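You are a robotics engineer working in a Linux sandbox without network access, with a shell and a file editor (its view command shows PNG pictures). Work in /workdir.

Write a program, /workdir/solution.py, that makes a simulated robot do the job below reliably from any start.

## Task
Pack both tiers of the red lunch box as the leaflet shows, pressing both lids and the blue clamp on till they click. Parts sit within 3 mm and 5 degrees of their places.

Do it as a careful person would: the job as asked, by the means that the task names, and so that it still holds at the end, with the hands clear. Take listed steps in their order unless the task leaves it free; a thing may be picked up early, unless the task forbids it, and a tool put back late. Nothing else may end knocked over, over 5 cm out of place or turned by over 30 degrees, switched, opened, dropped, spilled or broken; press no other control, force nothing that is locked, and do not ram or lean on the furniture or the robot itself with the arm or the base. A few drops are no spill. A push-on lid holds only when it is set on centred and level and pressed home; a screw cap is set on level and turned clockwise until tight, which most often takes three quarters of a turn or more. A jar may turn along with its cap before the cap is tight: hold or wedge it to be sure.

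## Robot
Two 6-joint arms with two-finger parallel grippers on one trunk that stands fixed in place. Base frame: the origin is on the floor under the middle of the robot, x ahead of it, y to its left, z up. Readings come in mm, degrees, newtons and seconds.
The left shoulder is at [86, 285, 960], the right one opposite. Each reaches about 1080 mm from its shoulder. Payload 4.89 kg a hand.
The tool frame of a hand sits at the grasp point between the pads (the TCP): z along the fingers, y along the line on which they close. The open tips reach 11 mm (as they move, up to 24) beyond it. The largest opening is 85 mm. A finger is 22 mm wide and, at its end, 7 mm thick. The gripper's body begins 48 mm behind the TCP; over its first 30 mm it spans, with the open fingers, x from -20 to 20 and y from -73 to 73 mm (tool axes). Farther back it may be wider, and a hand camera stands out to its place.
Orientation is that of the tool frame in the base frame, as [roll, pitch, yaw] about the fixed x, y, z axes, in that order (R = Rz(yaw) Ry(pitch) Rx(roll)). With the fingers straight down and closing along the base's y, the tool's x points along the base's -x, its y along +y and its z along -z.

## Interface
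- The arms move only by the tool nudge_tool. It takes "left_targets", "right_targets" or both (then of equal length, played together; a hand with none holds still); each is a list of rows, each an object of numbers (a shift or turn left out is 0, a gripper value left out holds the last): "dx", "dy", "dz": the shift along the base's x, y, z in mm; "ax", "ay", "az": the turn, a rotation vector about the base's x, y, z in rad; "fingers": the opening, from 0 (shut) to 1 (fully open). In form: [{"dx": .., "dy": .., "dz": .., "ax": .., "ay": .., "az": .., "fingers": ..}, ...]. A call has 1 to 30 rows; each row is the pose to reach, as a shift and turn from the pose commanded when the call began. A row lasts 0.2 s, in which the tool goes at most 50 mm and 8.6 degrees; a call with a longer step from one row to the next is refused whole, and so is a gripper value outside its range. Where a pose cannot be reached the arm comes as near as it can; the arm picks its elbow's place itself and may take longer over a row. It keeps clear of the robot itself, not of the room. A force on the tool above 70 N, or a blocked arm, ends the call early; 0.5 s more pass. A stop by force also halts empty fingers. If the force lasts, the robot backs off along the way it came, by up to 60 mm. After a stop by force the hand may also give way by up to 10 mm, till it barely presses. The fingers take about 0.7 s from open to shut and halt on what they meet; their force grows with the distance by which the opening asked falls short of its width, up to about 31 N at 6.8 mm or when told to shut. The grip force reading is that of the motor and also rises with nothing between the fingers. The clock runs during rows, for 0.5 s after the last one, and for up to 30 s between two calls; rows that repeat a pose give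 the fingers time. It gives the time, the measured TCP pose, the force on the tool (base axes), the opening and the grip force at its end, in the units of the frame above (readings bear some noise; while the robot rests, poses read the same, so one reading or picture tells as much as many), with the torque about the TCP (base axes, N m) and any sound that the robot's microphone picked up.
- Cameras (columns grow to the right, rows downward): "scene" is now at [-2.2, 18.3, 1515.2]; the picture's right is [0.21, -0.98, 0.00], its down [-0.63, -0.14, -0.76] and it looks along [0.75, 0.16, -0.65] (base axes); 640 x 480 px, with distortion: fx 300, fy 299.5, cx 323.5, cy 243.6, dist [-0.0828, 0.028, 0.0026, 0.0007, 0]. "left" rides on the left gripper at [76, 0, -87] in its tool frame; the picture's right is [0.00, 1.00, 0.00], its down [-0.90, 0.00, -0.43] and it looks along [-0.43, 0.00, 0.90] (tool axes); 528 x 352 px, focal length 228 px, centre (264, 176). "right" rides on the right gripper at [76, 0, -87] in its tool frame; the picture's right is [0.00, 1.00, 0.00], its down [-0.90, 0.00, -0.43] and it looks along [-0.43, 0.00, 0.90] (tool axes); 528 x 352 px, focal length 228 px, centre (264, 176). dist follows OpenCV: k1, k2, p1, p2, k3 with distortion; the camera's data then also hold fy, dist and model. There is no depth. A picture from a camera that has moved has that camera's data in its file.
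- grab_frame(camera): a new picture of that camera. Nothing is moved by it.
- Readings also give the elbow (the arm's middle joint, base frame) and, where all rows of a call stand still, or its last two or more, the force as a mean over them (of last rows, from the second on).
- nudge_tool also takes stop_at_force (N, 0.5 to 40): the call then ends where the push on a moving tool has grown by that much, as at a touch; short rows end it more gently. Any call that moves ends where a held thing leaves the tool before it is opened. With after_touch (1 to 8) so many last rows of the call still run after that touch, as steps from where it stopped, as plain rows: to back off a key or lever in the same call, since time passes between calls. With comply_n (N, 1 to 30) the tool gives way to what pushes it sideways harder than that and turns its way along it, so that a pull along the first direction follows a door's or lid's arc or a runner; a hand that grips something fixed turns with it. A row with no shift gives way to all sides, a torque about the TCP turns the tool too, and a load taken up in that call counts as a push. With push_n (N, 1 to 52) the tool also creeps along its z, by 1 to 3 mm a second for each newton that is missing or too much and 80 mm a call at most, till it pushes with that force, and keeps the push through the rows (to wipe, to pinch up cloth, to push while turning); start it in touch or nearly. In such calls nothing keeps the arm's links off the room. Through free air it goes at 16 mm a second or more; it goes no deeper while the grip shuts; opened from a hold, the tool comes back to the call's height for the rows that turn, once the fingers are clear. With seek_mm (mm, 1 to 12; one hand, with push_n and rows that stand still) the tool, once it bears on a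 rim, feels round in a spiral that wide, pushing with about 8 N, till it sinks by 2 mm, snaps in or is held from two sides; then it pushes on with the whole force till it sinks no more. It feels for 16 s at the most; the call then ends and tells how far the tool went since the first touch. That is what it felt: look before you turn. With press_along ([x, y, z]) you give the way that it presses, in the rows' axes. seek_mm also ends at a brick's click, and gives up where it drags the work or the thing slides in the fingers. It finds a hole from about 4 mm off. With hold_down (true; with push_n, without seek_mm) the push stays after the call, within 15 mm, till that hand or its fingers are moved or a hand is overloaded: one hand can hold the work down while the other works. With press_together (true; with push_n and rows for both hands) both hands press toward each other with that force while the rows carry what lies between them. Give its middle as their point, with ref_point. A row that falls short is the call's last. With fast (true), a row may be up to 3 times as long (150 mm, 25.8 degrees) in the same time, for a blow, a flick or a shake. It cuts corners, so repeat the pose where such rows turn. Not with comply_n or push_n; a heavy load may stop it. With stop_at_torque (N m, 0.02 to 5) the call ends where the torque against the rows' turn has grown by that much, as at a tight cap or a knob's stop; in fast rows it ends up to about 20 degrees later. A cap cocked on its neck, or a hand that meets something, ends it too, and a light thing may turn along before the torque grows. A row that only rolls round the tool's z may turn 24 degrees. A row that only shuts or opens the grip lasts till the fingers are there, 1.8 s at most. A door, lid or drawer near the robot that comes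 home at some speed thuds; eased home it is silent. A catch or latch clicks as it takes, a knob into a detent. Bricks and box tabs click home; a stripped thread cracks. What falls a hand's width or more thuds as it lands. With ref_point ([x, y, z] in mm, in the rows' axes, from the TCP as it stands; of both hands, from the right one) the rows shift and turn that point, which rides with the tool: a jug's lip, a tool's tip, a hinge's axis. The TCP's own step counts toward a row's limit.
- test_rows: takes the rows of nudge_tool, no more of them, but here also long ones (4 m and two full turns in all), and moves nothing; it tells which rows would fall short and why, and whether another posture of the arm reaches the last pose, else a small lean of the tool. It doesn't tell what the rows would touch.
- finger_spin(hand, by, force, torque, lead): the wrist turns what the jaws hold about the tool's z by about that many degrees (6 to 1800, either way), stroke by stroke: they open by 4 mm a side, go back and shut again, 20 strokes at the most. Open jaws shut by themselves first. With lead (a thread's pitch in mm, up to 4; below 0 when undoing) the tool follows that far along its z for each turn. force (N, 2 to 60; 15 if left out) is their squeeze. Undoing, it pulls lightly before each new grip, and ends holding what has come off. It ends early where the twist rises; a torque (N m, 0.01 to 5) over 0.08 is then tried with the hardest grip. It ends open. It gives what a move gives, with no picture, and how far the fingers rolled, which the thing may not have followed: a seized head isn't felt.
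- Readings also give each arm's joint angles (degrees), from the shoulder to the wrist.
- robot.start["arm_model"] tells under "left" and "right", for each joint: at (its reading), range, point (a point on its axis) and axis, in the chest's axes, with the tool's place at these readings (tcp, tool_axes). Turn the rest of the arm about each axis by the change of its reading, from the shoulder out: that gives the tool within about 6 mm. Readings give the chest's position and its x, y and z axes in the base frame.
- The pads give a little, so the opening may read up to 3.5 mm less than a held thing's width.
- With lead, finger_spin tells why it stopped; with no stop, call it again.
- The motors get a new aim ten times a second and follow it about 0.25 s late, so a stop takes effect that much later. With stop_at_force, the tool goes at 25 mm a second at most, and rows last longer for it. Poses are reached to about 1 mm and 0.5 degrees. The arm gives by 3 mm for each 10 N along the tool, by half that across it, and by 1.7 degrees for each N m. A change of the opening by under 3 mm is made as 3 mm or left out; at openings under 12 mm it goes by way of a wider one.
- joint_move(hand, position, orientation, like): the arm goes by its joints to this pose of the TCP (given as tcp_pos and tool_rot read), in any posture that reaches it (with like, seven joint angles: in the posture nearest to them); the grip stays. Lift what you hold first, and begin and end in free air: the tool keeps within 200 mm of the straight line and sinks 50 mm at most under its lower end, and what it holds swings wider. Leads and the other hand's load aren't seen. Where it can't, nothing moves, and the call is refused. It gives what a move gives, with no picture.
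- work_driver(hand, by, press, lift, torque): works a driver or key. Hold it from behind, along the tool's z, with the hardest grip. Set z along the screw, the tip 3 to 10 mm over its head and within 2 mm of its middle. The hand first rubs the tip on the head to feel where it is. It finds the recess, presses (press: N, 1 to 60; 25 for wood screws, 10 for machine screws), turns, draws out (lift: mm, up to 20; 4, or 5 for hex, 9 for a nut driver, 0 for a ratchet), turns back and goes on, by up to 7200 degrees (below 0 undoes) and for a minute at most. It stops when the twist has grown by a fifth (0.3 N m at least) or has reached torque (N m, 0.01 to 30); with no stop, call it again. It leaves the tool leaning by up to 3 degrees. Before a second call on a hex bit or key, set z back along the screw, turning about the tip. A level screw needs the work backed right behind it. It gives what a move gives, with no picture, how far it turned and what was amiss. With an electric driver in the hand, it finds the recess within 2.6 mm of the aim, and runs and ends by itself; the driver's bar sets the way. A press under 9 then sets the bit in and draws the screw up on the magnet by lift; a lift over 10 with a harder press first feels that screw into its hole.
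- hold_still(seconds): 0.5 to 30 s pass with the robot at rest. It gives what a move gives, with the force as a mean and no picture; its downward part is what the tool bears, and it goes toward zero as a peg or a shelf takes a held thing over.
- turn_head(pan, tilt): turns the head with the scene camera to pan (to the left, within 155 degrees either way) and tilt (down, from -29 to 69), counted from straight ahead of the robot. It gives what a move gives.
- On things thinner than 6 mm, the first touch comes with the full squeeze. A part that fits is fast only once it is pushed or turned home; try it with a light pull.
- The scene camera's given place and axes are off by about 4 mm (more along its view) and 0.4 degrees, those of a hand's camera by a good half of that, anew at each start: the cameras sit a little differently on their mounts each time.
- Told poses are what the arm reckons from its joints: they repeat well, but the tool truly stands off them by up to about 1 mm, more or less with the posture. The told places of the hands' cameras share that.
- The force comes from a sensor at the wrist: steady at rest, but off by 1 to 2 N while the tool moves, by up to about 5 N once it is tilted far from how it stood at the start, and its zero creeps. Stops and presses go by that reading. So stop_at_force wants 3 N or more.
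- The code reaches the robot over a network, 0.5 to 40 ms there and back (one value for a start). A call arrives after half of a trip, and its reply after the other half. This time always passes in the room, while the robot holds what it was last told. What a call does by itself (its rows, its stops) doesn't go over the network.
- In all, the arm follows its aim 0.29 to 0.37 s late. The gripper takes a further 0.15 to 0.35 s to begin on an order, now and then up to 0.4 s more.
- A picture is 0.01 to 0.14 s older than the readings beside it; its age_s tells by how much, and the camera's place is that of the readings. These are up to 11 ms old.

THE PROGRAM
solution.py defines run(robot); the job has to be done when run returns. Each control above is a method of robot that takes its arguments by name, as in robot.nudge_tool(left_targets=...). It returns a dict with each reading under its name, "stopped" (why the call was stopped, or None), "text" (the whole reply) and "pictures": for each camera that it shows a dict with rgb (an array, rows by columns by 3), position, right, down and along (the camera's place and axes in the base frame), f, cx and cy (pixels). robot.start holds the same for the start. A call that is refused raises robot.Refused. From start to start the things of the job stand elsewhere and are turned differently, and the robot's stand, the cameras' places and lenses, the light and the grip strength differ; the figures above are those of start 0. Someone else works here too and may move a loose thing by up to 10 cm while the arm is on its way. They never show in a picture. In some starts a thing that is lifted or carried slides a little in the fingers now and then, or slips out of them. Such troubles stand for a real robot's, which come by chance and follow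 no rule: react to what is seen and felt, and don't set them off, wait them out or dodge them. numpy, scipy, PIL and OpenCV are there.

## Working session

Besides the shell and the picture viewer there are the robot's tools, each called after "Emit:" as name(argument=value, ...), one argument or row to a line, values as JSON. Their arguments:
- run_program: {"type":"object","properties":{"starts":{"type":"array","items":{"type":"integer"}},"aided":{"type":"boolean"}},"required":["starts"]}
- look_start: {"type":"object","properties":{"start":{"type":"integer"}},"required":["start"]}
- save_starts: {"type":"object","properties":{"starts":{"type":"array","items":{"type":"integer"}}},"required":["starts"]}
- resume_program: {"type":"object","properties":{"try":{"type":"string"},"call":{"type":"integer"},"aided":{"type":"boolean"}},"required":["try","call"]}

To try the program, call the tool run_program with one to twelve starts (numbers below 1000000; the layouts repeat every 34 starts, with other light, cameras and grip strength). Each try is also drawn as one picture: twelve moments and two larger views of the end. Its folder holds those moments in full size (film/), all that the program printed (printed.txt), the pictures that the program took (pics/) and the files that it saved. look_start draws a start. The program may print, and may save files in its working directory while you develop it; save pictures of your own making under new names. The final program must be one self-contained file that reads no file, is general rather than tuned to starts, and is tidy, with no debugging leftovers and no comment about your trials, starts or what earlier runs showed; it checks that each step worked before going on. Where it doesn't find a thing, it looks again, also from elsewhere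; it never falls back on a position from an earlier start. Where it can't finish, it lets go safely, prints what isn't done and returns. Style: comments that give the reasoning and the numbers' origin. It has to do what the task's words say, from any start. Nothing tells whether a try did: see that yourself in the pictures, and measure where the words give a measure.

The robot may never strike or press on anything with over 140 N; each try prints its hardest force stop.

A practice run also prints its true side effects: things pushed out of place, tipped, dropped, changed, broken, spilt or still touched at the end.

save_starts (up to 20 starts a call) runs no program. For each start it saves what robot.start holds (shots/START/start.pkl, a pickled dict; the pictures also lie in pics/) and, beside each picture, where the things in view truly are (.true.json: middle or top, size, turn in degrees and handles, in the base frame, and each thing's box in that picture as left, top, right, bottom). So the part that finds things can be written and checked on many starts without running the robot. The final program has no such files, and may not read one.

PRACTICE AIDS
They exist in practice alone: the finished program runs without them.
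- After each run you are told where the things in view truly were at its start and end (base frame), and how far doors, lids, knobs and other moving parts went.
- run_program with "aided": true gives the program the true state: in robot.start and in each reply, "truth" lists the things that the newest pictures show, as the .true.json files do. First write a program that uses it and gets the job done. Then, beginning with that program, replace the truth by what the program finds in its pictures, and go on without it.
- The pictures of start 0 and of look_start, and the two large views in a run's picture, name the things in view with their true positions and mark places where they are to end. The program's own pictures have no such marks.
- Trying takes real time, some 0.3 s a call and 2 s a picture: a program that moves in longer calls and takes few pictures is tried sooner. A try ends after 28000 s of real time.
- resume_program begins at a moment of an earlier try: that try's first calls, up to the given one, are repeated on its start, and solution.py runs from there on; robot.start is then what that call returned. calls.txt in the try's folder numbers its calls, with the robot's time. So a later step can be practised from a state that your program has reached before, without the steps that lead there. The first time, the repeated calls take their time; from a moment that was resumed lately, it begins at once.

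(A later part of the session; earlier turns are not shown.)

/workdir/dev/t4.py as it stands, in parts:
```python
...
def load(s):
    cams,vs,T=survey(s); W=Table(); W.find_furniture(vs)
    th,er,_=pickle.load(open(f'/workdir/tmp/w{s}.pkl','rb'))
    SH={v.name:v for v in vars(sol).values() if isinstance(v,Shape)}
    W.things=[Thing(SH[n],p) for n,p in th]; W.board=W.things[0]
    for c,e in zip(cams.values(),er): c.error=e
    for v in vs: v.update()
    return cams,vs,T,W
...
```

```bash
cd /workdir && cat src/d_table.py
```

```text
# -------------------------------------------------------- what is on the table

TABLE = 730.0           # the table's height; each arm's readings are tied to it by a touch
CELL = 4.0              # of the maps of the table
MAP = block(np.arange(460, 1100, CELL), np.arange(-800, 840, CELL), [0]).reshape(160, -1, 3)
STOCK = ((BOX, 1), (LID, 1), (TIER, 1), (INNER_LID, 1), (CLAMP, 1), (DIVIDER, 1), (SALAD, 1), (STEW, 1),
         (OMELETTE, 2), (TOAST, 2), (ROLL, 3), (TOMATO, 2), (SAUSAGE, 2), (BROCCOLI, 2))
FOUND = 0.3             # the least support of a thing that is really there


def orientations(shape, fallen):
    """The ways in which such a part may lie, coarsely; symmetric ones only once."""
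    if shape in (TOMATO, BROCCOLI):
        return [np.eye(3)]
    if shape.form == 'round':
        return [np.eye(3)] + [turn(Z * a) @ turn(X * b) for a in range(0, 360, 20) for b in (15, 30, 50, 99)]
    if shape.form == 'long':
        rolls = [0] if shape is SAUSAGE else range(0, 180, 15)
        leans = [turn(Y * b) @ turn(X * c) for b in (-30, -15, 0, 15, 30) for c in rolls] + [turn(Y * 90)]
        return [turn(Z * a) @ lean for a in range(0, 180, 12) for lean in leans]
    leans = [np.eye(3)]
    if fallen:
        leans += [turn(axis * b) for axis in (X, Y) for b in (-25, -12, 12, 25)]
        leans += [turn(X * b) for b in (-90, 90, 180)]
    return [turn(Z * a) @ lean for a in range(0, 180, 6) for lean in leans]


def mismatch(shape, a, b):
    """The angle between two orientations, leaving aside what looks the same."""
    if shape.form == 'round':
        return angle(a[:3, 2], b[:3, 2])
    if shape is SAUSAGE:
        return 90 - abs(90 - angle(a[:3, 0], b[:3, 0]))
    agreement = (a[:3, :3] * b[:3, :3]).sum(0)
    flips = np.array([(1, 1, 1), (-1, -1, 1), (1, -1, -1), (-1, 1, -1)])[:4 if shape.form == 'long' else 2]
    return float(np.degrees(np.arccos(np.clip(((flips @ agreement).max() - 1) / 2, -1, 1))))


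def squared(axes):
    """The nearest orientation with one of the part's own axes upright."""
    k = np.argmax(np.abs(axes[2]))
    return turn_onto(axes[:, k] * np.sign(axes[2, k]), Z) @ axes


class Table:
    """The table and all things on it, as learned from pictures."""

    def __init__(self):
        self.edge = None        # points along the table's edge
        self.inside = None      # map: distance from that edge
        self.board = None
        self.things = []

    def of(self, shape):
        return [thing for thing in self.things if thing.shape is shape]

    def without(self, *things):
        return [thing for thing in self.things if thing not in things]

    def ground(self, points):
        """The height of the table or the board under the points."""
        return TABLE + 2 * BOARD.half[2] * (self.board.covers(points) if self.board else 0 * points[..., 0])

    def floor_under(self, thing):
        """The highest level surface under a thing's middle."""
        levels = [TABLE if thing is self.board else float(self.ground(thing.middle))]
        for shape, floor in FLOORS.items():
            for other in self.of(shape):
                level = other.middle[2] - shape.half[2] + floor
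                if other is not thing and other.covers(thing.middle) and level < thing.middle[2]:
                    levels.append(level)
        return max(levels)

    # ---- searching

    def evidence(self, view, shape, others):
        """Per pixel, how much it looks like the shape and whether it counts at all:
        known things of a similar colour say nothing about what is behind them."""
        value = view.colour(shape.colour)
        alike = {shape.colour}.union(*[group for group in LOOK_ALIKES if shape.colour in group])
        label = np.full_like(value, 2)
        view.paint(label, self.edge, 0)
        for other in sorted(others, key=lambda thing: thing.corners()[:, 2].min()):
            known = other.shape is LEAFLET or other.shape.colour in alike or shape is BOARD
            for points in other.shape.outline:
                view.paint(label, moved(other.pose, points), 2 if known else int(other.shape is BOARD))
        label = cv2.dilate(label, disc(3))
        if shape is TOAST:
            value = np.where(label == 1, np.maximum(view.colour('crust'), value // 4), value)
        weight = view.free * (label < 2)
        return np.dstack([value / np.float32(255) * weight, weight]).astype(np.float32)

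    @staticmethod
    def votes(points, views, images):
        """The share of views in which each point has the colour; near views count more."""
        total = 0
        for view, image in zip(views, images):
            nearness = 300 ** 2 / ((points - view.eye) ** 2).sum(-1, keepdims=True)
            total = total + view.read(image, view.project(points)) * nearness
        return total[..., 0] / (total[..., 1] + 0.15)

    def candidates(self, shape, views, images, near, radius, level=None):
        """Spots on the table where there is a patch of the shape's colour and size."""
        allowed = (self.inside > 0) & (np.linalg.norm(MAP[..., :2] - near[:2], axis=2) < radius + shape.radius)
        points = MAP[allowed]
        points[:, 2] = (self.ground(points) if level is None else level) + np.percentile(shape.skin[:, 2], 70) + shape.half[2]
        votes = np.zeros(allowed.shape)
        votes[allowed] = self.votes(points, views, images)
        size = np.sqrt(shape.half[0] * shape.half[1]) / CELL
        inner, outer = (ndimage.gaussian_filter(votes, k * size) / (ndimage.gaussian_filter(1.0 * allowed, k * size) + 0.01)
                        for k in (0.5, 1.3))
        votes = inner - outer
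        peaks = (votes == ndimage.maximum_filter(votes, int(2.2 * shape.half[:2].mean() / CELL) | 1))
        peaks &= (votes > max(0.02, 0.3 * votes.max())) & allowed
        spots = MAP[peaks][np.argsort(-votes[peaks])]
        spots[:, 2] = (self.ground(spots) if level is None else level) + shape.half[2]
        return spots

    def rough_poses(self, shape, views, images, spot, fallen):
        """The poses near a spot that best keep the shape within its colour in all views."""
        cell = float(np.clip(shape.radius / 22, 1.5, 4))
        span = np.array([1.3 * shape.radius + 12] * 2 + [shape.radius + 12 if fallen else shape.half[2] + 16])
        count = (2 * span / cell).astype(int)
        grid = self.votes(np.indices(count).transpose(1, 2, 3, 0) * cell + spot - span, views, images)
        axes = np.array(orientations(shape, fallen))
        points = shape.sparse[:60 if len(axes) > 400 else 150, :3] @ axes.transpose(0, 2, 1)
        places = np.tile(spot, (len(axes), 1))
        steps = block((-1, 0, 1), (-1, 0, 1), (-1, 0, 1) if fallen else (0,))
        for stride in (4, 4, 2, 2, 1):
            trials = places[:, None] + steps * stride * cell
            cloud = trials[:, :, None] + points[:, None]
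            sunk = (self.ground(cloud) - cloud[..., 2]).max(-1)
            lift = np.maximum(sunk, 0) if fallen else sunk
            cloud[..., 2] += lift[..., None]
            trials[..., 2] += lift
            index = np.clip(((cloud - spot + span) / cell + 0.5).astype(int), 0, count - 1)
            merit = ndimage.gaussian_filter(grid, stride / 3)[index[..., 0], index[..., 1], index[..., 2]].mean(-1)
            places, merit = trials[np.arange(len(axes)), merit.argmax(1)], merit.max(1)
            keep = np.argsort(-merit)[:max(90, 2 * len(axes) // 3)]
            axes, points, places = axes[keep], points[keep], places[keep]
        poses = []
        for candidate in sorted(map(pose, places, axes), key=lambda place: -self.overlap(shape, place, views, images)):
            if len(poses) < 5 and all(mismatch(shape, candidate, other) > 20 for other in poses):
                poses.append(candidate)
        return poses

    @staticmethod
    def overlap(shape, place, views, images):
        """The pixels of its colour that a shape would cover, less the other ones."""
        total = 0.0
        for view, image in zip(views, images):
            cover = np.zeros(image.shape[:2], np.uint8)
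            for points in shape.outline:
                view.paint(cover, moved(place, points), 1)
            x, y, wide, high = cv2.boundingRect(cover)
            window = np.s_[y:y + high, x:x + wide]
            total += image[window][cover[window] > 0].sum(0) @ (2.5, -1)
        return total

    def settled(self, thing):
        """The nearest pose in which the thing lies flat on what is under it."""
        axes = np.eye(3) if thing.shape.form == 'round' else squared(thing.pose[:3, :3])
        depth = (thing.shape.corners @ axes[2]).min()
        return pose(np.r_[thing.middle[:2], self.floor_under(thing) - depth], axes)

    def refine(self, thing, views, others, starts):
        """Fits the thing from each of the poses and keeps the best.  Lying flat is
        likelier than leaning, and can be measured better, so it gets a bonus."""
        def attempt(start, prior, reaches):
            thing.pose = start
            if prior is RESTING:
                thing.pose = self.settled(thing)
            fit([thing], views, [prior], others, reaches)
            sunk = (self.ground(thing.cloud()) - thing.cloud()[:, 2]).max()
            score = support(thing, views, others)
            return score * (1.08 if prior is RESTING else 1) / (1 + max(sunk - 1.5, 0) / 8), score, thing.pose

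        def best(results):
            _, thing.score, thing.pose = max(results, key=lambda result: result[0])

        top = thing.pose[:3, 2]
        best([attempt(start, leeway(6, 12), (6, 4, 3, 2, 1.5)) for start in starts])
        best([attempt(start, prior, (4, 3, 2, 1.5))
              for start in self.right_side_up(thing, views, others, top) for prior in (leeway(4, 8), RESTING)])

    def right_side_up(self, thing, views, others, top):
        """The outline does not tell which side of a food is its top.  These are its
        poses with z through the top; `top` is what was believed so far."""
        if thing.shape is TOMATO:
            return [pose(thing.middle)]
        if thing.shape.form != 'long':
            return [thing.pose]
        if thing.shape is SAUSAGE:
            return [pose(thing.middle, turn(Z * heading(thing.pose[:3, 0])) @ turn(Y * (angle(thing.pose[:3, 0], Z) - 90)))]
        sides = [thing.pose @ pose(axes=turn(X * a)) for a in (0, 90, 180, 270)]
        if thing.shape is OMELETTE:
            # Top and bottom look alike; one that fell off the board points away from it.
            likely = Z + 0.3 * unit(thing.middle - self.board.middle)
            return [max(sides[k::2], key=lambda side: side[:3, 2] @ likely) for k in (0, 1)]
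        return [max(sides, key=lambda side: seeds(Thing(thing.shape, side), views, others) + 0.05 * side[:3, 2] @ top)]

    def search(self, shape, views, others, count=1, near=np.zeros(3), radius=1e4, fallen=False, level=None):
        """Up to `count` things of this shape within a radius, the surest first."""
        images = [self.evidence(view, shape, others) for view in views]
        found = []
        for spot in self.candidates(shape, views, images, near, radius, level)[:count + 2]:
            best = sorted((k for k, view in enumerate(views) if view.read(view.free, view.project(spot)) > 0),
                          key=lambda k: length(views[k].eye - spot))[:6]
            if not best:
                continue
            close = [views[k] for k in best]
            starts = self.rough_poses(shape, close, [images[k] for k in best], spot, fallen or shape.form != 'flat')
            thing = Thing(shape, starts[0])
            self.refine(thing, close, others, starts)
            found.append(thing)
            if sum(thing.score > 0.6 for thing in found) >= count:
                break
        kept = []
        for thing in sorted(found, key=lambda thing: -thing.score):
            if thing.score > FOUND and all(length(thing.middle - other.middle) > 1.5 * shape.half.min() + 3
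                                           for other in kept + others if other.shape.form == shape.form):
                kept.append(thing)
        return kept[:count]

    # ---- the first survey

    def patch(self, colour, views, height, allowed):
        """The largest patch of a colour on a level plane, as a rectangle on the map."""
        images = [np.dstack([view.colour(colour) / 255 * view.free, view.free]).astype(np.float32) for view in views]
        mask = (self.votes(MAP + Z * height, views, images) > 0.55) & allowed
        labels, count = ndimage.label(ndimage.binary_opening(ndimage.binary_fill_holes(mask), disc(15)))
        if not count:
            raise Trouble(f'nothing of the colour "{colour}" is in view')
        return labels == 1 + np.argmax(np.bincount(labels.ravel())[1:])

    def find_furniture(self, views):
        """Finds the table's edges, the board and the leaflet."""
        top = np.zeros(MAP.shape[:2], np.uint8)
        bare = np.argwhere(self.patch('table', views, TABLE, True))
        cv2.fillConvexPoly(top, cv2.convexHull(bare[:, ::-1].astype(np.int32)), 1)
        self.inside = ndimage.distance_transform_edt(np.pad(top, 1))[1:-1, 1:-1] * CELL
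        self.edge = MAP[self.inside == CELL] + Z * TABLE

        wood = MAP[self.patch('wood', views, TABLE + 12, self.inside > 8)]
        middle, _, yaw = cv2.minAreaRect(wood[:, :2].astype(np.float32))
        self.board = self.best_resting(BOARD, views, [pose((*middle, TABLE + 6), turn(Z * (yaw + a)))
                                                      for a in (0, 90)])

        # The leaflet stands at the back and faces the robot: try all places there.
        white = [np.dstack([(view.colour('white') / 255 - view.colour('table') / 255) * view.free, view.free])
                 .astype(np.float32) for view in views]
        sheet = block(np.linspace(-200, 200, 17), [0], (-143, -135, -156, -164)) @ turn(X * 30)
        signs = np.tile((1, 1, -1, -1), 17)     # white above its lower edge, table below
        starts = [pose((x, y, TABLE + LEAFLET.half[2]), turn(Z * (yaw - 90)))
                  for x in range(980, 1200, 8) for y in range(-300, 301, 12) for yaw in (-8, -4, 0, 4, 8)]
        merit = self.votes(np.array([moved(start, sheet) for start in starts]), views, white) @ signs
        self.things = [self.board, self.best_resting(LEAFLET, views, [starts[np.argmax(merit)]])]

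    @staticmethod
    def best_resting(shape, views, starts):
        things = [Thing(shape, start) for start in starts]
        for thing in things:
            fit([thing], views, [RESTING], reaches=(12, 8, 5, 3, 2))
            thing.score = support(thing, views, [])
        return max(things, key=lambda thing: thing.score)

    def find_stock(self, views, stock=STOCK):
        """Looks for the parts that are still missing; returns the names of those not found."""
        missing = []
        for shape, count in stock:
            for fallen in (False, True) if shape.form == 'flat' else (True,):
                if len(self.of(shape)) < count:
                    self.things += self.search(shape, views, self.things, count - len(self.of(shape)), fallen=fallen)
            missing += [shape.name] * (count - len(self.of(shape)))
        return missing

    def calibrate(self, all_views):
        """Finds each camera's mounting errors from all the things in its views together."""
        for camera in dict.fromkeys(view.camera for view in all_views):
            views = [view for view in all_views if view.camera is camera]
            things = [thing for thing in self.things if thing.shape is not LEAFLET
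                      and sum(view.read(view.free, view.project(thing.middle)) for view in views) > 1]
            priors = []
            for thing in things:
                flat = self.settled(thing)
                resting = mismatch(thing.shape, flat, thing.pose) < 0.5
                thing.pose = flat if resting else thing.pose
                priors.append(RESTING if resting else leeway(4, 6))
            fit(things, views, priors, self.without(*things), (4, 3, 2, 1.5), camera)

    def take_stock(self, views):
        """Finds everything.  The big parts first serve to calibrate the cameras,
        which the search for the small ones needs."""
        self.find_furniture(views)
        self.find_stock(views, STOCK[:4])
        self.calibrate(views)
        self.things = self.things[:2]
        missing = self.find_stock(views)
        self.calibrate(views)
        return missing


# The heights of the floors over the bottoms of these parts.
FLOORS = {BOX: 4.0, INNER_LID: 2.5, TIER: 9.5}
```

```bash
cd /workdir && cat src/e_arm.py; cat dev/data.py dev/ed.py dev/all.sh dev/t2.py dev/t7.py dev/t9.py
```

```text
# ---------------------------------------------------------------------- arms

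FULL_STRETCH = 808      # upper arm and forearm are 425 and 392 long; the elbow stays a little bent
ROOMY = 18              # clearance that is enough for travelling
OPEN = 85


def posture(sign, tools):
    """For tool poses: the arm's stretch, its last joint's angle, and points along its
    wrist and forearm.  The lengths are those of the robot's arm model."""
    shoulder = np.array([60, 420 * sign, 960])
    fingers, thumb = tools[..., :3, 2], tools[..., :3, 0]
    wrist = tools[..., :3, 3] - 242 * fingers - shoulder
    radius = np.maximum(np.hypot(wrist[..., 0], wrist[..., 1]), 135)
    swing = np.arctan2(wrist[..., 1], wrist[..., 0]) + sign * np.arcsin(134 / radius)
    aside = np.stack([-np.sin(swing), np.cos(swing), 0 * swing], -1)
    link = unit(np.cross(fingers, aside))
    joint = wrist - 100 * link
    forearm = joint + 134 * sign * aside
    roll = np.degrees(np.arctan2((thumb * np.cross(link, fingers)).sum(-1), -(thumb * link).sum(-1)))
    links = np.stack([joint, (joint + forearm) / 2] + [forearm * share for share in (1, 0.87, 0.74)], -2)
    return np.linalg.norm(forearm, axis=-1), roll, links + shoulder


def blend(a, b, step=40, winding=0):
    """Poses from a to b, each at most a step and 7.5 degrees after the last.  The turn
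    is split into a lean and a turn about the vertical, so what is level at both
    ends stays level on the way."""
    lean = turn_vector(turn_onto(b[2, :3], a[2, :3]))
    yaw = heading(b[:3, :3] @ (a[:3, :3] @ turn(lean))[0]) + winding
    shift = b[:3, 3] - a[:3, 3]
    count = int(max(length(shift) / step, (abs(yaw) + length(lean)) / 7.5)) + 1
    return [pose(a[:3, 3] + t * shift, turn(Z * yaw * t) @ a[:3, :3] @ turn(lean * t))
            for t in np.arange(1, count + 1) / count]


def block_gap(points, blocks, gap):
    """The least distance from the points to the blocks, if it is under the given gap."""
    for x0, x1, y0, y1, z0, z1 in blocks:
        x, y, z = points[:, (points[2] > z0 - gap) & (points[2] < z1 + gap)]
        apart = np.maximum.reduce([x0 - x, x - x1, y0 - y, y - y1, z0 - z, z - z1])
        gap = min(gap, apart.min(initial=gap))
    return float(gap)


@functools.lru_cache(maxsize=256)
def hand_corners(opening):
    return np.vstack([block((x0, x1), (-y1, y1), (z0, z1)) for x0, x1, _, y1, z0, z1 in hand_blocks(opening)])


def hand_gap(tool, opening, points, gap=ROOMY):
    local = moved(inverse(tool).astype(np.float32), points).T
    local[1] = np.abs(local[1])
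    return block_gap(local[:, (np.abs(local[0]) < 94 + gap) & (local[1] < 85 + gap)], hand_blocks(opening), gap)


class Space:
    """The room that the table and some things leave for an arm."""

    def __init__(self, table, things):
        self.table = table
        self.middles = np.array([thing.middle for thing in things])
        self.radii = np.array([thing.shape.radius for thing in things])
        self.clouds = []
        for thing in things:
            cloud = thing.cloud()[thing.shape.skin[:, 3:] @ thing.pose[2, :3] > -0.9]
            self.clouds.append(cloud[np.argsort(cloud[:, 2])].astype(np.float32))

    def points(self, around, radius):
        """The things' surface points near these places and not far below them."""
        apart = np.linalg.norm(self.middles[:, None] - around, axis=2).min(1) - self.radii
        lowest = around[:, 2].min() - radius
        return np.vstack([np.empty((0, 3), np.float32)]
                         + [cloud[np.searchsorted(cloud[:, 2], lowest):]
                            for cloud, near in zip(self.clouds, apart < radius + 60) if near])

    def headroom(self, points):
        return float((points[:, 2] - self.table.ground(points)).min())

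    def gap(self, arm, tool, opening, enough=ROOMY):
        """The clearance of the hand and the arm, up to what is enough."""
        corners = moved(tool, hand_corners(opening))
        links = posture(arm.sign, tool)[2]
        thick = 62      # the wrist's housings reach this far from their axes
        gap = min(enough, self.headroom(corners), self.headroom(links) - thick)
        if gap > 0:
            near = self.points(links, thick + gap)
            gap = min([gap] + [np.linalg.norm(near - link, axis=1).min(initial=1e3) - thick for link in links])
        return hand_gap(tool, opening, self.points(corners, gap), gap) if gap > 0 else gap

    def load_gap(self, shape, place, enough=ROOMY):
        """The clearance of a part's bounding block."""
        corners = moved(place, shape.corners)
        local = moved(inverse(place), self.points(corners, enough)).T
        return block_gap(local, [np.c_[-shape.half, shape.half].ravel()], min(enough, self.headroom(corners)))


class Arm:
    """One arm with its gripper and camera, and the part that it holds."""

    def __init__(self, robot, side, table):
        self.robot, self.side, self.table = robot, side, table
        self.sign = 1 if side == 'left' else -1
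        self.load, self.hold = None, None       # the held part, and its pose in the tool frame
        self.bias = 0.0                         # added to its heights; found by touching the table
        self.read(robot.start)
        self.aim = self.tool
        self.camera = Camera(robot.start['pictures'][side], self.tool)
        self.parking = pose((450, 560 * self.sign, 1050), turn(Y * 180))

    def read(self, reply):
        def value(name):
            return np.array(reply[f'{self.side}_{name}'], float)

        self.tool = pose(value('tcp_pos') + Z * self.bias,
                         Rotation.from_euler('xyz', value('tool_rot'), degrees=True).as_matrix())
        self.force, self.torque, self.opening = value('contact_force'), value('ft_torque'), float(value('width'))
        self.clicked = any(sound in str(reply.get('heard')) for sound in ('snap', 'click'))
        if self.load:
            self.load.pose = self.tool @ self.hold

    def space(self):
        return Space(self.table, self.table.without(self.load))

    def strain(self, tools):
        """A cost for leaning and for nearing the arm's limits; infinite beyond them."""
        stretch, roll, _ = posture(self.sign, tools)
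        lean = np.degrees(np.arccos(np.clip(-tools[..., 2, 2], -1, 1)))
        cost = (lean / 20) ** 2 + np.maximum(stretch - 780, 0) / 20 + np.maximum(np.abs(roll) - 120, 0) / 40
        return np.where((stretch < FULL_STRETCH) & (np.abs(roll) < 165) & (lean < 63), cost, np.inf)

    # ---- moving

    def play(self, poses, opening=None, pressing=False, **options):
        """Goes through the poses and comes to rest; returns whether a force stopped it.
        Unless the tool is pressing, the next move counts from where it is measured."""
        for first in range(0, len(poses), 20):      # 20 rows stay under half a turn
            rows = []
            for target in poses[first:first + 20]:
                values = np.r_[target[:3, 3] - self.aim[:3, 3],
                               np.radians(turn_vector(target[:3, :3] @ self.aim[:3, :3].T))]
                rows.append(dict(zip(('dx', 'dy', 'dz', 'ax', 'ay', 'az'), values.tolist())))
                if opening is not None:
                    rows[-1]['fingers'] = float(np.clip((opening - 0.4) / OPEN, 0, 1))
            reply = self.robot.nudge_tool(**{f'{self.side}_targets': rows + rows[-1:]}, **options)
            self.read(reply)
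            stopped = reply['stopped'] or ''
            self.aim = target if pressing and not stopped else self.tool
            if 'force' in stopped and 'stop_at_force' in options:
                return True
            if stopped and opening is None:
                raise Mishap(f'the {self.side} arm was {stopped}')
        if not pressing and length(self.tool[:3, 3] - target[:3, 3]) > 6:
            raise Mishap(f'the {self.side} arm fell short')
        return False

    def go(self, target, step=25, **options):
        """Moves straight, so many mm in a row."""
        return self.play(blend(self.aim, target, step), **options)

    def rise(self, height):
        self.play(self.within_reach(blend(self.aim, shifted(self.aim, Z * height), 15)))

    def set_fingers(self, opening):
        if abs(opening - self.opening) > 1:
            self.play([self.aim] * 3, opening)

    def within_reach(self, poses):
        """The poses, drawn in toward the shoulder where they are too far."""
        poses = np.array(poses)
        for _ in range(4):
            stretch, _, links = posture(self.sign, poses)
            inward = unit((links[:, -1] - links[:, -2]) * (1, 1, 0))
            poses[:, :3, 3] += inward * np.maximum(stretch - FULL_STRETCH, 0)[:, None]
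        return list(poses)

    def clearance(self, space, tool):
        gap = space.gap(self, tool, round(self.opening))
        return min(gap, space.load_gap(self.load.shape, tool @ self.hold)) if self.load else gap

    def travel(self, target):
        """Goes up, across and down, as low as there is room, turning the way that
        the wrist's last joint allows."""
        space, start = self.space(), self.aim
        tight = min(self.clearance(space, start), self.clearance(space, target), 8) - 1
        for level in np.arange(min(start[2, 3], target[2, 3]), 1200, 25):
            ends = [shifted(end, Z * max(level - end[2, 3], 0)) for end in (start, target)]
            for winding in (0, -360, 360):
                across = self.within_reach(ends[:1] + blend(*ends, 40, winding))
                roll = posture(self.sign, np.array(across))[1]
                if np.abs(np.diff(roll)).max() > 90 or np.abs(roll).max() > 173:
                    continue
                up, down = (self.within_reach(blend(*pair)) for pair in ((start, ends[0]), (ends[1], target)))
                if (all(self.clearance(space, tool) >= ROOMY for tool in across)
                        and all(self.clearance(space, tool) > tight for tool in up + down)):
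                    self.play(up + across + down)
                    return
        raise Mishap(f'the {self.side} arm has no free way')

    def park(self):
        if length(self.tool[:3, 3] - self.parking[:3, 3]) > 10:
            self.travel(self.parking)

    # ---- looking

    def look(self):
        """A picture from where the hand is."""
        rgb = self.robot.grab_frame(camera=self.side)['pictures'][self.side]['rgb']
        return View(rgb, self.camera, self.tool, self.opening)

    def viewpoint(self, eye, course, slant, ray=Z):
        """The tool pose in which a ray of the camera starts at the eye, and runs with this
        heading at this angle from straight down."""
        ray = self.camera.mount[:3, :3] @ ray
        axes = turn(Z * course) @ turn(Y * (180 - slant)) @ turn_onto(ray, Z)
        return pose(eye - axes @ self.camera.mount[:3, 3], axes)

    def viewpoints(self, thing, count, distance):
        """Tool poses from which much of the thing shows, from different sides."""
        space, others = self.space(), self.table.without(thing, self.load)
        # Straight ahead over or between the fingers, or past the side of a big load.
        rays = [(0, -0.18, 1), (0, 0.1, 1)]
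        if self.load and self.load.shape.form == 'flat':
            rays += [(-0.65, -0.2, 1), (0.65, -0.2, 1)]
        options = []
        for course, slant, ray in itertools.product(range(0, 360, 30), (22, 34, 46), unit(np.array(rays))):
            sight = turn(Z * course) @ turn(Y * -slant) @ -Z
            tool = self.viewpoint(thing.middle - distance * sight, course, slant, ray)
            strain = float(self.strain(tool))
            if strain < 9 and self.clearance(space, tool) >= ROOMY:
                view = View(None, self.camera, tool, self.opening)
                load = [Thing(self.load.shape, tool @ self.hold)] if self.load else []
                seen = seen_skin(thing, view, others + load, thing.shape.sparse)[1]
                options.append((tool, sight, seen, strain, float(posture(self.sign, tool)[1])))
        chosen, roll = [], posture(self.sign, self.tool)[1]

        def worth(option):
            _, sight, seen, strain, its_roll = option
            new = seen & ~np.any([other[2] for other in chosen] + [~seen], axis=0)
            apart = min([1.0] + [angle(sight, other[1]) / 50 for other in chosen])
            return (new.sum() + seen.sum() * apart) / (1 + strain / 20 + abs(its_roll - roll) / 1500)

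        while options and len(chosen) < count:
            chosen.append(options.pop(int(np.argmax([worth(option) for option in options]))))
        return [option[0] for option in sorted(chosen, key=lambda option: abs(option[4] - roll))]

    def look_at(self, thing, count=2, farther=0):
        """Pictures of the thing from several sides, from where it fills a fifth or more of their height."""
        if not self.load:
            self.set_fingers(OPEN)
        views = []
        for extra in (0, 50, 100):
            for tool in self.viewpoints(thing, count - len(views), 150 + thing.shape.radius + farther + extra):
                self.travel(tool)
                views.append(self.look())
                if self.load:
                    views[-1].ignore(self.load)
            if len(views) == count:
                break
        return views
import sys,pickle,glob,time,cv2,numpy as np
import os
src=''.join(open(f).read() for f in sorted(glob.glob('/workdir/src/*.py')))
if not os.path.exists("/workdir/dev/sol.py") or open("/workdir/dev/sol.py").read()!=src: open("/workdir/dev/sol.py","w").write(src)
from sol import *
import sol
def mkview(f,cam):
    p=pickle.load(open(f,'rb')); v=View(p['rgb'],cam,pose(p['tcp'],p['R']),p['w']); v.picture=p; v.name=os.path.basename(f)[:-4]; return v
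def mkcam(f):
    p=pickle.load(open(f,'rb')); return Camera(p,pose(p['tcp'],p['R']))
def survey(s):
    cams={k:mkcam(f'/workdir/runs/008_start{s}/sv_{k}_0.pkl') for k in ('left','right')}; vs=[]
    for k in cams:
        l=[mkview(f'/workdir/runs/008_start{s}/sv_{k}_{i}.pkl',cams[k]) for i in range(10)]
        g=np.vstack([v.greys()[1] for v in l]); cams[k].balance=np.median(g/g.mean(1,keepdims=True),0).astype(np.float32); vs+=l
    return cams,vs,pickle.load(open(f'/workdir/runs/008_start{s}/scene.pkl','rb'))['truth']
def draw(v,things,S=2,others=None):
    im=cv2.resize((255*(v.rgb/255.)**.75).astype(np.uint8),None,fx=S,fy=S,interpolation=cv2.INTER_CUBIC)
    for t in things:
        for u in seen_edges(t,v,[o for o in (things if others is None else others) if o is not t])[1]:
            cv2.circle(im,tuple((((u+.5)*S-.5)*16).astype(int)),10,(0,255,255),-1,cv2.LINE_AA,4)
    return im
def crop(v,t,things,size=200,margin=1.25):
    c=v.project(t.middle); h=t.shape.radius*margin*v.focal/((t.middle-v.eye)@v.axes[2])+3; S=size/2/h
    A=np.array([[S,0,size/2-c[0]*S],[0,S,size/2-c[1]*S]]); im=cv2.warpAffine((255*(v.rgb/255.)**.75).astype(np.uint8),A,(size,size),flags=cv2.INTER_CUBIC)
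    for u in seen_edges(t,v,[o for o in things if o is not t])[1]: cv2.circle(im,tuple(((u*S+A[:,2])*16).astype(int)),10,(0,255,255),-1,cv2.LINE_AA,4)
    return im
def sheet(ims,cols,out='/workdir/tmp/a.png'):
    ims=list(ims)
    while len(ims)%cols: ims.append(ims[0]*0)
    cv2.imwrite(out,np.vstack([np.hstack(ims[i:i+cols]) for i in range(0,len(ims),cols)])[:,:,::-1])
def sub(f,a,b):
    f='/workdir/src/'+f if '/' not in f else f
    s=open(f).read(); assert s.count(a)==1,(f,a,s.count(a)); open(f,'w').write(s.replace(a,b))
export OMP_NUM_THREADS=1 OPENBLAS_NUM_THREADS=1
python -c "import data"
python $1 34 35 36 37 38 39 > ../tmp/o1.txt 2>&1 & sleep 1; python $1 40 41 42 43 44 45 > ../tmp/o2.txt 2>&1; wait; cat ../tmp/o1.txt ../tmp/o2.txt
from data import *
NAME={'lunch box':BOX,'box divider':DIVIDER,'side dish tier':TIER,'rice roll':ROLL,'sesame toast finger':TOAST,'salad cup':SALAD,'stew cup':STEW,'omelette slice':OMELETTE,'small sausage':SAUSAGE,'cherry tomato':TOMATO,'broccoli floret':BROCCOLI}
def report(W,T):
    o=[]
    for t in T:
        sh=NAME[t['name']]; c=W.of(sh)
        if not c: o.append(t['name']+' NONE'); continue
        b=min(c,key=lambda k:length(k.middle-t['centre'])); d=b.middle-t['centre']
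        y=t['yaw']+(90 if sh in(ROLL,TOAST,DIVIDER) else 0); dy=(heading(b.pose[:3,0])-y+90)%180-90 if sh.form!='round' else 0
        tl=b.tilt; tt=t['tilt']
        bad=length(d)>3 or (abs(dy)>4 and tt in(0,90)) or (abs(tl-tt)>8 and sh not in(SAUSAGE,TOMATO))
        if bad: o.append(f"{sh.name} d{d.round(1)} yaw{dy:.0f} tilt{tl:.0f}/{tt} s{b.score:.2f}")
    return o
if __name__=='__main__':
  for s in map(int,sys.argv[1:]):
    t0=time.time(); cams,vs,T=survey(s); W=Table(); miss=W.take_stock(vs); t1=t2=time.time()
    print(s,'t',round(t1-t0),round(t2-t1),round(time.time()-t2),'missing',miss,'leaf',W.things[1].middle.round(),round(heading(W.things[1].pose[:3,0])),[c.error.round(1).tolist() for c in cams.values()])
    print('  scores',' '.join(f'{t.shape.name[:3]}{t.score:.2f}'.replace('0.','') for t in W.things)); print('  ',report(W,T))
    pickle.dump(([(t.shape.name,t.pose) for t in W.things],[c.error for c in cams.values()],W.inside),open(f'/workdir/tmp/w{s}.pkl','wb'))
  sheet([draw(vs[i],W.things,1.6) for i in (1,3,13,14)],2)
from t4 import *
import explib
class R: pass
def fake(s,W):
    r=R(); r.start=pickle.load(open('/workdir/shots/0/start.pkl','rb')); return r,[Arm(r,k,W) for k in ('left','right')]
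if __name__=='__main__':
    cams,vs,T,W=load(38); r,arms=fake(38,W); A=arms[1]
    for a in arms:
        print(posture(a.sign,a.tool)[:2],explib.ik(a.side,a.tool[:3,3],a.tool[:3,:3])['D'],r.start[a.side+'_joint angles'])
    print(A.camera.mount.round(3))
    print(A.viewpoint(np.array([700,0,1050]),30,25).round(2)); print(explib.look_pose('right',[700,0,1050],0,30,25))
    for t in W.things[2:]:
        t0=time.time(); a=arms[0] if t.middle[1]>0 else arms[1]; v=a.viewpoints(t,2,150+t.shape.radius)
        print(t.shape.name,t.middle.round(),round(time.time()-t0,2),[(round(heading(t.middle-(p@a.camera.mount)[:3,3])),round(angle(unit(t.middle-(p@a.camera.mount)[:3,3]),-Z)),round(angle(p[:3,2],-Z))) for p in v],round(heading(t.pose[:3,0])))
# close-ups: refine from the survey's pose
from t4 import *
from t2 import NAME
np.set_printoptions(suppress=True,linewidth=200)
for s in map(int,sys.argv[1:]):
    cams,vs,T,W=load(s)
    for i,t in enumerate(T):
        sh=NAME[t['name']]
        fs=sorted(glob.glob(f'/workdir/runs/008_start{s}/cl_{i}_*.pkl'))
        if not W.of(sh): continue
        th=min(W.of(sh),key=lambda k:length(k.middle-t['centre'])); others=W.without(th)
        def sd(views): return np.array([seeds(Thing(sh,th.pose@pose(axes=turn(X*a))),views,others) for a in (0,90,180,270)]).round(2) if sh in(ROLL,TOAST) else ''
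        if sh in (ROLL,TOAST): print(s,sh.name,'survey tilt',round(th.tilt),t['tilt'],sd(sorted(vs,key=lambda v:length(v.eye-th.middle))[:6]))
        if not fs: continue
        cl=[mkview(f,cams['left' if t['centre'][1]>0 else 'right']) for f in fs][::2]
        W.refine(th,cl,others,[th.pose])
        print(s,'   close',sh.name,(th.middle-t['centre']).round(1),'tilt',round(th.tilt),t['tilt'],'s%.2f'%th.score,sd(cl))
```

```bash
cd /workdir && cat solution.py; cat dev/explib.py dev/t4.py; ls runs shots/0; python -c "
import pickle
d=pickle.load(open('shots/0/start.pkl','rb')); print(d.keys()); 
T=pickle.load(open('runs/008_start38/scene.pkl','rb'))['truth']
for t in T: print(t)
"
```

```text
import numpy as np, cv2, pickle, time
from scipy.spatial.transform import Rotation as Rot
CAM_P=np.array([76,0,-87.]); 
def rpy(a): return Rot.from_euler('xyz',a,degrees=True).as_matrix()
def down(yaw):
    # tool x points along heading yaw (deg), z down
    return rpy([180,0,yaw])
class Arm:
    def __init__(s,robot,side):
        s.r=robot; s.side=side; s.take(robot.start); s.P=s.p.copy(); s.R=s.Rm.copy()
    def take(s,rep):
        s.rep=rep; s.p=np.array(rep[s.side+'_tcp_pos'],float); s.Rm=rpy(rep[s.side+'_tool_rot'])
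        s.F=np.array(rep[s.side+'_contact_force']); s.w=rep[s.side+'_width']; s.g=rep[s.side+'_grasp_force']
    def rows(s,P,R,step=45,ang=8,fingers=None):
        d=P-s.P; rv=Rot.from_matrix(R@s.R.T).as_rotvec()
        n=int(max(1,np.ceil(np.linalg.norm(d)/step),np.ceil(np.degrees(np.linalg.norm(rv))/ang)))
        out=[]
        for i in range(1,n+1):
            a=d*i/n; b=rv*i/n
            row=dict(dx=a[0],dy=a[1],dz=a[2],ax=b[0],ay=b[1],az=b[2])
            if fingers is not None: row['fingers']=fingers
            out.append({k:float(v) for k,v in row.items()})
        return out
    def go(s,P=None,R=None,step=45,ang=8,fingers=None,hold=0,**kw):
        P=s.P if P is None else np.array(P,float); R=s.R if R is None else R
        rows=s.rows(P,R,step,ang,fingers)
        if len(rows)+hold>30:
            rv=Rot.from_matrix(R@s.R.T).as_rotvec()
            s.go((P+s.P)/2,Rot.from_rotvec(rv/2).as_matrix()@s.R,step,ang,fingers,**kw)
            return s.go(P,R,step,ang,fingers,hold,**kw)
        rows+= [rows[-1]]*hold
        rep=s.r.nudge_tool(**{s.side+'_targets':rows},**kw); s.take(rep)
        err=np.linalg.norm(s.p-P)
        if rep['stopped'] or err>3:
            print('  go err',(s.p-P).round(1)); s.P=s.p.copy(); s.R=s.Rm.copy()
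        else: s.P=P.copy(); s.R=R.copy()
        return rep
    def pic(s,name=None):
        rep=s.r.grab_frame(camera=s.side); p=rep['pictures'][s.side]
        if name:
            q=dict(p); q['tcp']=s.p; q['R']=s.Rm; q['truth']=rep.get('truth'); q['w']=s.w
            pickle.dump(q,open(name+'.pkl','wb'))
        return p
def ik(side,P,R):
    s=1 if side=='left' else -1
    base=np.array([60,420.*s,960]); z=R[:,2]
    W=P-242*z-base; r=np.hypot(W[0],W[1])
    psi=np.arctan2(W[1],W[0])+s*np.arcsin(134/r)
    u=np.array([np.cos(psi),np.sin(psi),0]); n=np.array([-np.sin(psi),np.cos(psi),0])
    d5=np.cross(z,n); d5/=np.linalg.norm(d5)
    J=W-100*d5; a,h=J@u,J[2]; D=np.hypot(a,h)
    x0=-d5; y0=np.cross(z,x0)
    q7=-s*np.degrees(np.arctan2(R[:,0]@y0,R[:,0]@x0))
    return dict(D=D,psi=np.degrees(psi),q7=q7,J4=J+base,W=W+base,q6=np.degrees(np.arccos(z@n)))
def look_pose(side,T,dist,head,pitch):
    # camera axis has heading `head`, and is `pitch` deg off vertical
    R=Rot.from_euler('z',head,degrees=True).as_matrix()@Rot.from_euler('y',-(pitch-25.5),degrees=True).as_matrix()@down(180)
    al=R@np.array([-0.4305,0,0.9026])
    return np.array(T,float)-al*dist-R@CAM_P,R
def okpose(side,P,R):
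    k=ik(side,P,R); return k['D']<810 and abs(k['q7'])<168 and k['J4'][2]>880
def safe_go(A,P,R,zs=930):
    # up, across (rolling the way the wrist allows), down
    def lim(P,R):
        P=P.copy()
        while ik(A.side,P,R)['D']>805: P[0]-=5
        return P
    A.go(lim(np.array([A.P[0],A.P[1],max(zs,A.P[2])]),A.R))
    q0=ik(A.side,A.P,A.R)['q7']; q1=ik(A.side,P,R)['q7']
    P1=lim(np.array([P[0],P[1],max(zs,P[2])]),R)
    if abs(q0-q1)>120:
        sg=1 if A.side=='left' else -1
        Rm=A.R@Rot.from_euler('z',-sg*(q1-q0)/2,degrees=True).as_matrix()
        A.go(lim((A.P+P1)/2,Rm),Rm)
    A.go(P1,R); return A.go(P,R,hold=1,step=35)
def tip(w): return np.sqrt(57.5**2-(w/2-5.7)**2)-33
def best_down(side,P,yaw):
    c=[down(yaw),down(yaw+180)]
    return min(c,key=lambda R:abs(ik(side,np.array(P,float),R)['q7']))
def fing(A,w,hold=2):
    r=A.go(fingers=float(np.clip(w/85,0,1)),hold=hold); return r
X={'e0': 0.26, 'e1': 0.55, 'e2': -0.2, 'e3': -0.52, 'e4': -1.43, 'e5': -3.57, 'e6': -0.0, 'bx': 878.18, 'by': 94.69, 'ba': 51.27, 'br': 11.79, 'bz0': 1.67, 'dx': 709.13, 'dy': 101.89, 'da': 118.61, 'dt': 2.0, 'dh': 35.42, 'de': 2.21, 'tx': 815.97, 'ty': 329.58, 'ta': 171.75, 'tr': 12.1, 'tz0': 7.49, 'tz1': 46.04, 'tL': 171.76, 'tW': 103.74, 'wx': 640.26, 'wy': 382.76, 'wa': 79.84, 'wr': 11.51, 'wz0': 6.81, 'wz1': 21.17, 'wL': 171.86, 'wW': 103.88, 'rx': 826.89, 'ry': 565.49, 'ra': 42.54, 'rr': 11.63, 'rz0': 7.13, 'rz1': 9.61, 'rL': 171.76, 'rW': 103.73, 'cx': 952.21, 'cy': 321.15, 'ca': -0.83, 'cw': 27.72, 'cL': 110.92, 'cH': 95.16, 'ct': 2.35, 'ct2': 2.06, 'chw': 10.3, 'chl': 50.0, 'cH2': 106.12}
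def loc(n,a,b,z):
    t=np.radians(X[n+'a']); return np.array([X[n+'x']+a*np.cos(t)-b*np.sin(t),X[n+'y']+a*np.sin(t)+b*np.cos(t),730+z])

def run(robot):
    L=Arm(robot,'left'); Rr=Arm(robot,'right')
    safe_go(Rr,np.array([450,-560,1050.]),down(180))
    base=set(robot.start)
    def say(s,r): print(s,'p',(L.p-[0,0,730]).round(1),'F',L.F,'T',r['left_ft_torque'],'w',L.w,'stop',(r['stopped'] or '')[:150],{k:v for k,v in r.items() if k not in base and k not in('truth','left_mean force','right_mean force')},[(t['centre'],t['yaw'],t['tilt']) for t in r['truth'] if t['name'] in('lunch box','box divider','side dish tier')])
    def touch(dz,f=4,**k): return L.go(L.P+[0,0,-dz],step=max(3,dz/25),stop_at_force=f,**k)
    ba=X['ba']
    def pick(n,a,b,ztip,yaw,w,name):
        P=loc(n,a,b,ztip+tip(3)); R=best_down('left',P,X[n+'a']+yaw)
        L.go(L.P+[0,0,30]); fing(L,w,2); safe_go(L,P+[0,0,40],R,900); L.go(P,step=10,hold=1); r=fing(L,0,4); L.pic(name+'_grip'); r=L.go(P+[0,0,50],step=20,hold=2); say('lift '+name,r)
        return np.degrees(np.arctan2(R[1,0],R[0,0]))-X[n+'a']
    def seek(f):
        r=robot.nudge_tool(left_targets=[{}]*5,push_n=f,seek_mm=3); L.take(r); L.P=L.p.copy(); L.R=L.Rm.copy(); say(' seek',r); return r
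    def place(a,b,ztip,yaw,name,above,f,n=1):
        P=loc('b',a,b,ztip+tip(3)); R=down(ba+yaw)
        safe_go(L,P+[0,0,above],R,max(900,P[2]+above)); L.pic(name+'_over')
        r=touch(above+3,4); say(name+f' touch (want {P-[0,0,730]})',r); L.pic(name+'_touch')
        for k in range(n):
            if L.p[2]>P[2]+1.5 or k==0: seek(f)
        r=fing(L,16 if name!='red' else 40,3); L.go(L.P+[0,0,50],step=15,hold=1); L.pic(name+'_after')
        for h in (-50,30):
            P,R=look_pose('left',loc('b',0,0,60),230,h-20,35); safe_go(L,P,R,900); L.pic(f'{name}_look{h}')
    def near(yaw): return min((yaw,yaw+180),key=lambda y:abs(ik('left',loc('b',0,0,100),down(ba+y))['q7']))
    pick('d',0,0,16,90,25,'div'); place(26,0,19,near(90),'div',50,10,3)
    pick('w',0,0,5,0,25,'white'); place(0,0,44,near(0),'white',25,35,2)
    y=pick('t',0,-50.5,26,0,25,'tier'); 
    s=-1 if np.linalg.norm(loc('b',0,-50,0)[:2]-[60,420])<np.linalg.norm(loc('b',0,50,0)[:2]-[60,420]) else 1
    place(0,s*50.5,26+53.5,y+(0 if s<0 else 180),'tier',25,8)
    fing(L,20,3); safe_go(L,loc('b',0,0,72+tip(20)),down(ba+near(0)),880); r=touch(15); print('tier floor',L.p[2]-730-tip(L.w)); L.go(L.P+[0,0,50])
    y=pick('r',42.5,0,11.5,0,45,'red'); place(-42.5,0,11.5+92.5,y+180,'red',25,10)
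    fing(L,10,3); safe_go(L,loc('b',0,0,112+tip(10)),down(ba+near(90)),880); r=touch(15); say('redtop',r); print('tips',L.p[2]-730-tip(L.w))
    r=robot.nudge_tool(left_targets=[{}]*12,push_n=40); L.take(r); L.P=L.p.copy(); say('push',r)
    L.go(L.P+[0,0,50])
    pick('c',0,0,97,90,25,'clamp'); L.go(L.P+[0,0,70]); place(0,0,107.5,near(90),'clamp',100,35,2)
import numpy as np, cv2, pickle, time
from scipy.spatial.transform import Rotation as Rot
CAM_P=np.array([76,0,-87.]); 
def rpy(a): return Rot.from_euler('xyz',a,degrees=True).as_matrix()
def down(yaw):
    # tool x points along heading yaw (deg), z down
    return rpy([180,0,yaw])
class Arm:
    def __init__(s,robot,side):
        s.r=robot; s.side=side; s.take(robot.start); s.P=s.p.copy(); s.R=s.Rm.copy()
    def take(s,rep):
        s.rep=rep; s.p=np.array(rep[s.side+'_tcp_pos'],float); s.Rm=rpy(rep[s.side+'_tool_rot'])
        s.F=np.array(rep[s.side+'_contact_force']); s.w=rep[s.side+'_width']; s.g=rep[s.side+'_grasp_force']
    def rows(s,P,R,step=45,ang=8,fingers=None):
        d=P-s.P; rv=Rot.from_matrix(R@s.R.T).as_rotvec()
        n=int(max(1,np.ceil(np.linalg.norm(d)/step),np.ceil(np.degrees(np.linalg.norm(rv))/ang)))
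        out=[]
        for i in range(1,n+1):
            a=d*i/n; b=rv*i/n
            row=dict(dx=a[0],dy=a[1],dz=a[2],ax=b[0],ay=b[1],az=b[2])
            if fingers is not None: row['fingers']=fingers
            out.append({k:float(v) for k,v in row.items()})
        return out
    def go(s,P=None,R=None,step=45,ang=8,fingers=None,hold=0,**kw):
        P=s.P if P is None else np.array(P,float); R=s.R if R is None else R
        rows=s.rows(P,R,step,ang,fingers)
        if len(rows)+hold>30:
            rv=Rot.from_matrix(R@s.R.T).as_rotvec()
            s.go((P+s.P)/2,Rot.from_rotvec(rv/2).as_matrix()@s.R,step,ang,fingers,**kw)
            return s.go(P,R,step,ang,fingers,hold,**kw)
        rows+= [rows[-1]]*hold
        rep=s.r.nudge_tool(**{s.side+'_targets':rows},**kw); s.take(rep)
        err=np.linalg.norm(s.p-P)
        if rep['stopped'] or err>3:
            print('  go',s.side,'stopped',rep['stopped'],'err',(s.p-P).round(1)); s.P=s.p.copy(); s.R=s.Rm.copy()
        else: s.P=P.copy(); s.R=R.copy()
        return rep
    def pic(s,name=None):
        rep=s.r.grab_frame(camera=s.side); p=rep['pictures'][s.side]
        if name:
            q=dict(p); q['tcp']=s.p; q['R']=s.Rm; q['truth']=rep.get('truth'); q['w']=s.w
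            pickle.dump(q,open(name+'.pkl','wb'))
        return p
def ik(side,P,R):
    s=1 if side=='left' else -1
    base=np.array([60,420.*s,960]); z=R[:,2]
    W=P-242*z-base; r=np.hypot(W[0],W[1])
    psi=np.arctan2(W[1],W[0])+s*np.arcsin(134/r)
    u=np.array([np.cos(psi),np.sin(psi),0]); n=np.array([-np.sin(psi),np.cos(psi),0])
    d5=np.cross(z,n); d5/=np.linalg.norm(d5)
    J=W-100*d5; a,h=J@u,J[2]; D=np.hypot(a,h)
    x0=-d5; y0=np.cross(z,x0)
    q7=-s*np.degrees(np.arctan2(R[:,0]@y0,R[:,0]@x0))
    return dict(D=D,psi=np.degrees(psi),q7=q7,J4=J+base,W=W+base,q6=np.degrees(np.arccos(z@n)))
def look_pose(side,T,dist,head,pitch):
    # camera axis has heading `head`, and is `pitch` deg off vertical
    R=Rot.from_euler('z',head,degrees=True).as_matrix()@Rot.from_euler('y',-(pitch-25.5),degrees=True).as_matrix()@down(180)
    al=R@np.array([-0.4305,0,0.9026])
    return np.array(T,float)-al*dist-R@CAM_P,R
def okpose(side,P,R):
    k=ik(side,P,R); return k['D']<810 and abs(k['q7'])<168 and k['J4'][2]>880
def safe_go(A,P,R,zs=930):
    # up, across (rolling the way the wrist allows), down
    def lim(P,R):
        P=P.copy()
        while ik(A.side,P,R)['D']>805: P[0]-=5
        return P
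    A.go(lim(np.array([A.P[0],A.P[1],max(zs,A.P[2])]),A.R))
    q0=ik(A.side,A.P,A.R)['q7']; q1=ik(A.side,P,R)['q7']
    P1=lim(np.array([P[0],P[1],max(zs,P[2])]),R)
    if abs(q0-q1)>120:
        sg=1 if A.side=='left' else -1
        Rm=A.R@Rot.from_euler('z',-sg*(q1-q0)/2,degrees=True).as_matrix()
        A.go(lim((A.P+P1)/2,Rm),Rm)
    A.go(P1,R); return A.go(P,R,hold=1,step=35)
def tip(w): return np.sqrt(57.5**2-(w/2-5.7)**2)-33
def best_down(side,P,yaw):
    c=[down(yaw),down(yaw+180)]
    return min(c,key=lambda R:abs(ik(side,np.array(P,float),R)['q7']))
def fing(A,w,hold=2):
    r=A.go(fingers=float(np.clip(w/85,0,1)),hold=hold); return r
from data import *
import sol
def load(s):
    cams,vs,T=survey(s); W=Table(); W.find_furniture(vs)
    th,er,_=pickle.load(open(f'/workdir/tmp/w{s}.pkl','rb'))
    SH={v.name:v for v in vars(sol).values() if isinstance(v,Shape)}
    W.things=[Thing(SH[n],p) for n,p in th]; W.board=W.things[0]
    for c,e in zip(cams.values(),er): c.error=e
    for v in vs: v.update()
    return cams,vs,T,W
if __name__=='__main__':
  ims=[]
  for s in map(int,sys.argv[2:]):
    cams,vs,T,W=load(s); sh=getattr(sol,sys.argv[1]); others=[t for t in W.things if t.shape is not sh]
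    E=[W.evidence(v,sh,others) for v in vs]
    for i in (14,):
        ims+=[draw(vs[i],W.things,1),np.dstack([E[i][...,0]*255,E[i][...,0]*255,E[i][...,1]*120]).astype(np.uint8)]
    P=MAP+Z*(730+sh.half[2]*1.2); P[...,2]+=12*W.board.covers(P); v=W.votes(P,vs,E)*(W.inside>0)
    im=cv2.resize((v[20:160]*255).astype(np.uint8)[::-1,::-1],(528,180)); im=np.vstack([im,np.zeros((172,528),np.uint8)])
    ims.append(np.dstack([im]*3))
    print(s,W.candidates(sh,vs,E,np.zeros(3),1e4)[:6,:2].tolist())
  sheet(ims,3)
runs:
002_start1
004_start28
005_start28
006_start28
007_start28
008_start34
008_start35
008_start36
008_start37
008_start38
008_start39
008_start40
008_start41
008_start42
008_start43
008_start44
008_start45
009_start28
010_start28
011_start28

shots/0:
pics
start.pkl
dict_keys(['stopped', 'text', 'time_s', 'left_tcp_pos', 'left_tool_rot', 'left_contact_force', 'left_ft_torque', 'left_width', 'left_grasp_force', 'left_joint angles', 'left_elbow', 'right_tcp_pos', 'right_tool_rot', 'right_contact_force', 'right_ft_torque', 'right_width', 'right_grasp_force', 'right_joint angles', 'right_elbow', 'chest position', 'chest axes', 'head pan, tilt', 'pictures', 'arm_model'])
{'name': 'lunch box', 'centre': [756.0, 77.0, 753.0], 'size': [172.0, 111.0, 46.0], 'yaw': -90.0, 'tilt': 0, 'foot_top_z': [730.0, 776.0]}
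{'name': 'box divider', 'centre': [643.0, 266.0, 747.0], 'size': [14.0, 97.0, 34.0], 'yaw': -33.0, 'tilt': 0, 'foot_top_z': [730.0, 764.0]}
{'name': 'side dish tier', 'centre': [826.0, 297.0, 753.0], 'size': [172.0, 104.0, 46.0], 'yaw': 12.0, 'tilt': 0, 'foot_top_z': [730.0, 776.0]}
{'name': 'rice roll', 'centre': [590.0, -34.0, 745.0], 'size': [32.0, 52.0, 30.0], 'yaw': -1.0, 'tilt': 0, 'foot_top_z': [730.0, 760.0]}
{'name': 'rice roll', 'centre': [600.0, -383.0, 745.0], 'size': [32.0, 52.0, 30.0], 'yaw': 60.0, 'tilt': 180, 'foot_top_z': [730.0, 760.0]}
{'name': 'rice roll', 'centre': [955.0, -256.0, 752.0], 'size': [32.0, 52.0, 30.0], 'yaw': -89.0, 'tilt': 21, 'foot_top_z': [728.0, 775.0]}
{'name': 'sesame toast finger', 'centre': [742.0, -367.0, 748.0], 'size': [23.0, 52.0, 20.0], 'yaw': -16.0, 'tilt': 17, 'foot_top_z': [730.0, 765.0]}
{'name': 'sesame toast finger', 'centre': [614.0, -138.0, 746.0], 'size': [23.0, 52.0, 20.0], 'yaw': -147.0, 'tilt': 19, 'foot_top_z': [730.0, 762.0]}
{'name': 'salad cup', 'centre': [755.0, -176.0, 755.0], 'size': [46.0, 46.0, 27.0], 'yaw': 102.0, 'tilt': 0, 'foot_top_z': [742.0, 769.0]}
{'name': 'stew cup', 'centre': [807.0, -365.0, 750.0], 'size': [46.0, 46.0, 27.0], 'yaw': 174.0, 'tilt': 29, 'foot_top_z': [727.0, 774.0]}
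{'name': 'omelette slice', 'centre': [590.0, 38.0, 742.0], 'size': [40.0, 20.0, 24.0], 'yaw': 68.0, 'tilt': 0, 'foot_top_z': [730.0, 754.0]}
{'name': 'omelette slice', 'centre': [666.0, -268.0, 754.0], 'size': [40.0, 20.0, 24.0], 'yaw': 21.0, 'tilt': 0, 'foot_top_z': [742.0, 766.0]}
{'name': 'small sausage', 'centre': [779.0, -100.0, 751.0], 'size': [44.0, 19.0, 18.0], 'yaw': 56.0, 'tilt': 0, 'foot_top_z': [742.0, 760.0]}
{'name': 'small sausage', 'centre': [921.0, 122.0, 739.0], 'size': [44.0, 19.0, 18.0], 'yaw': 9.0, 'tilt': 0, 'foot_top_z': [730.0, 748.0]}
{'name': 'cherry tomato', 'centre': [867.0, 42.0, 741.0], 'size': [24.0, 24.0, 22.0], 'yaw': -164.0, 'tilt': 0, 'foot_top_z': [730.0, 752.0]}
{'name': 'cherry tomato', 'centre': [920.0, -324.0, 753.0], 'size': [24.0, 24.0, 22.0], 'yaw': -128.0, 'tilt': 0, 'foot_top_z': [742.0, 764.0]}
```

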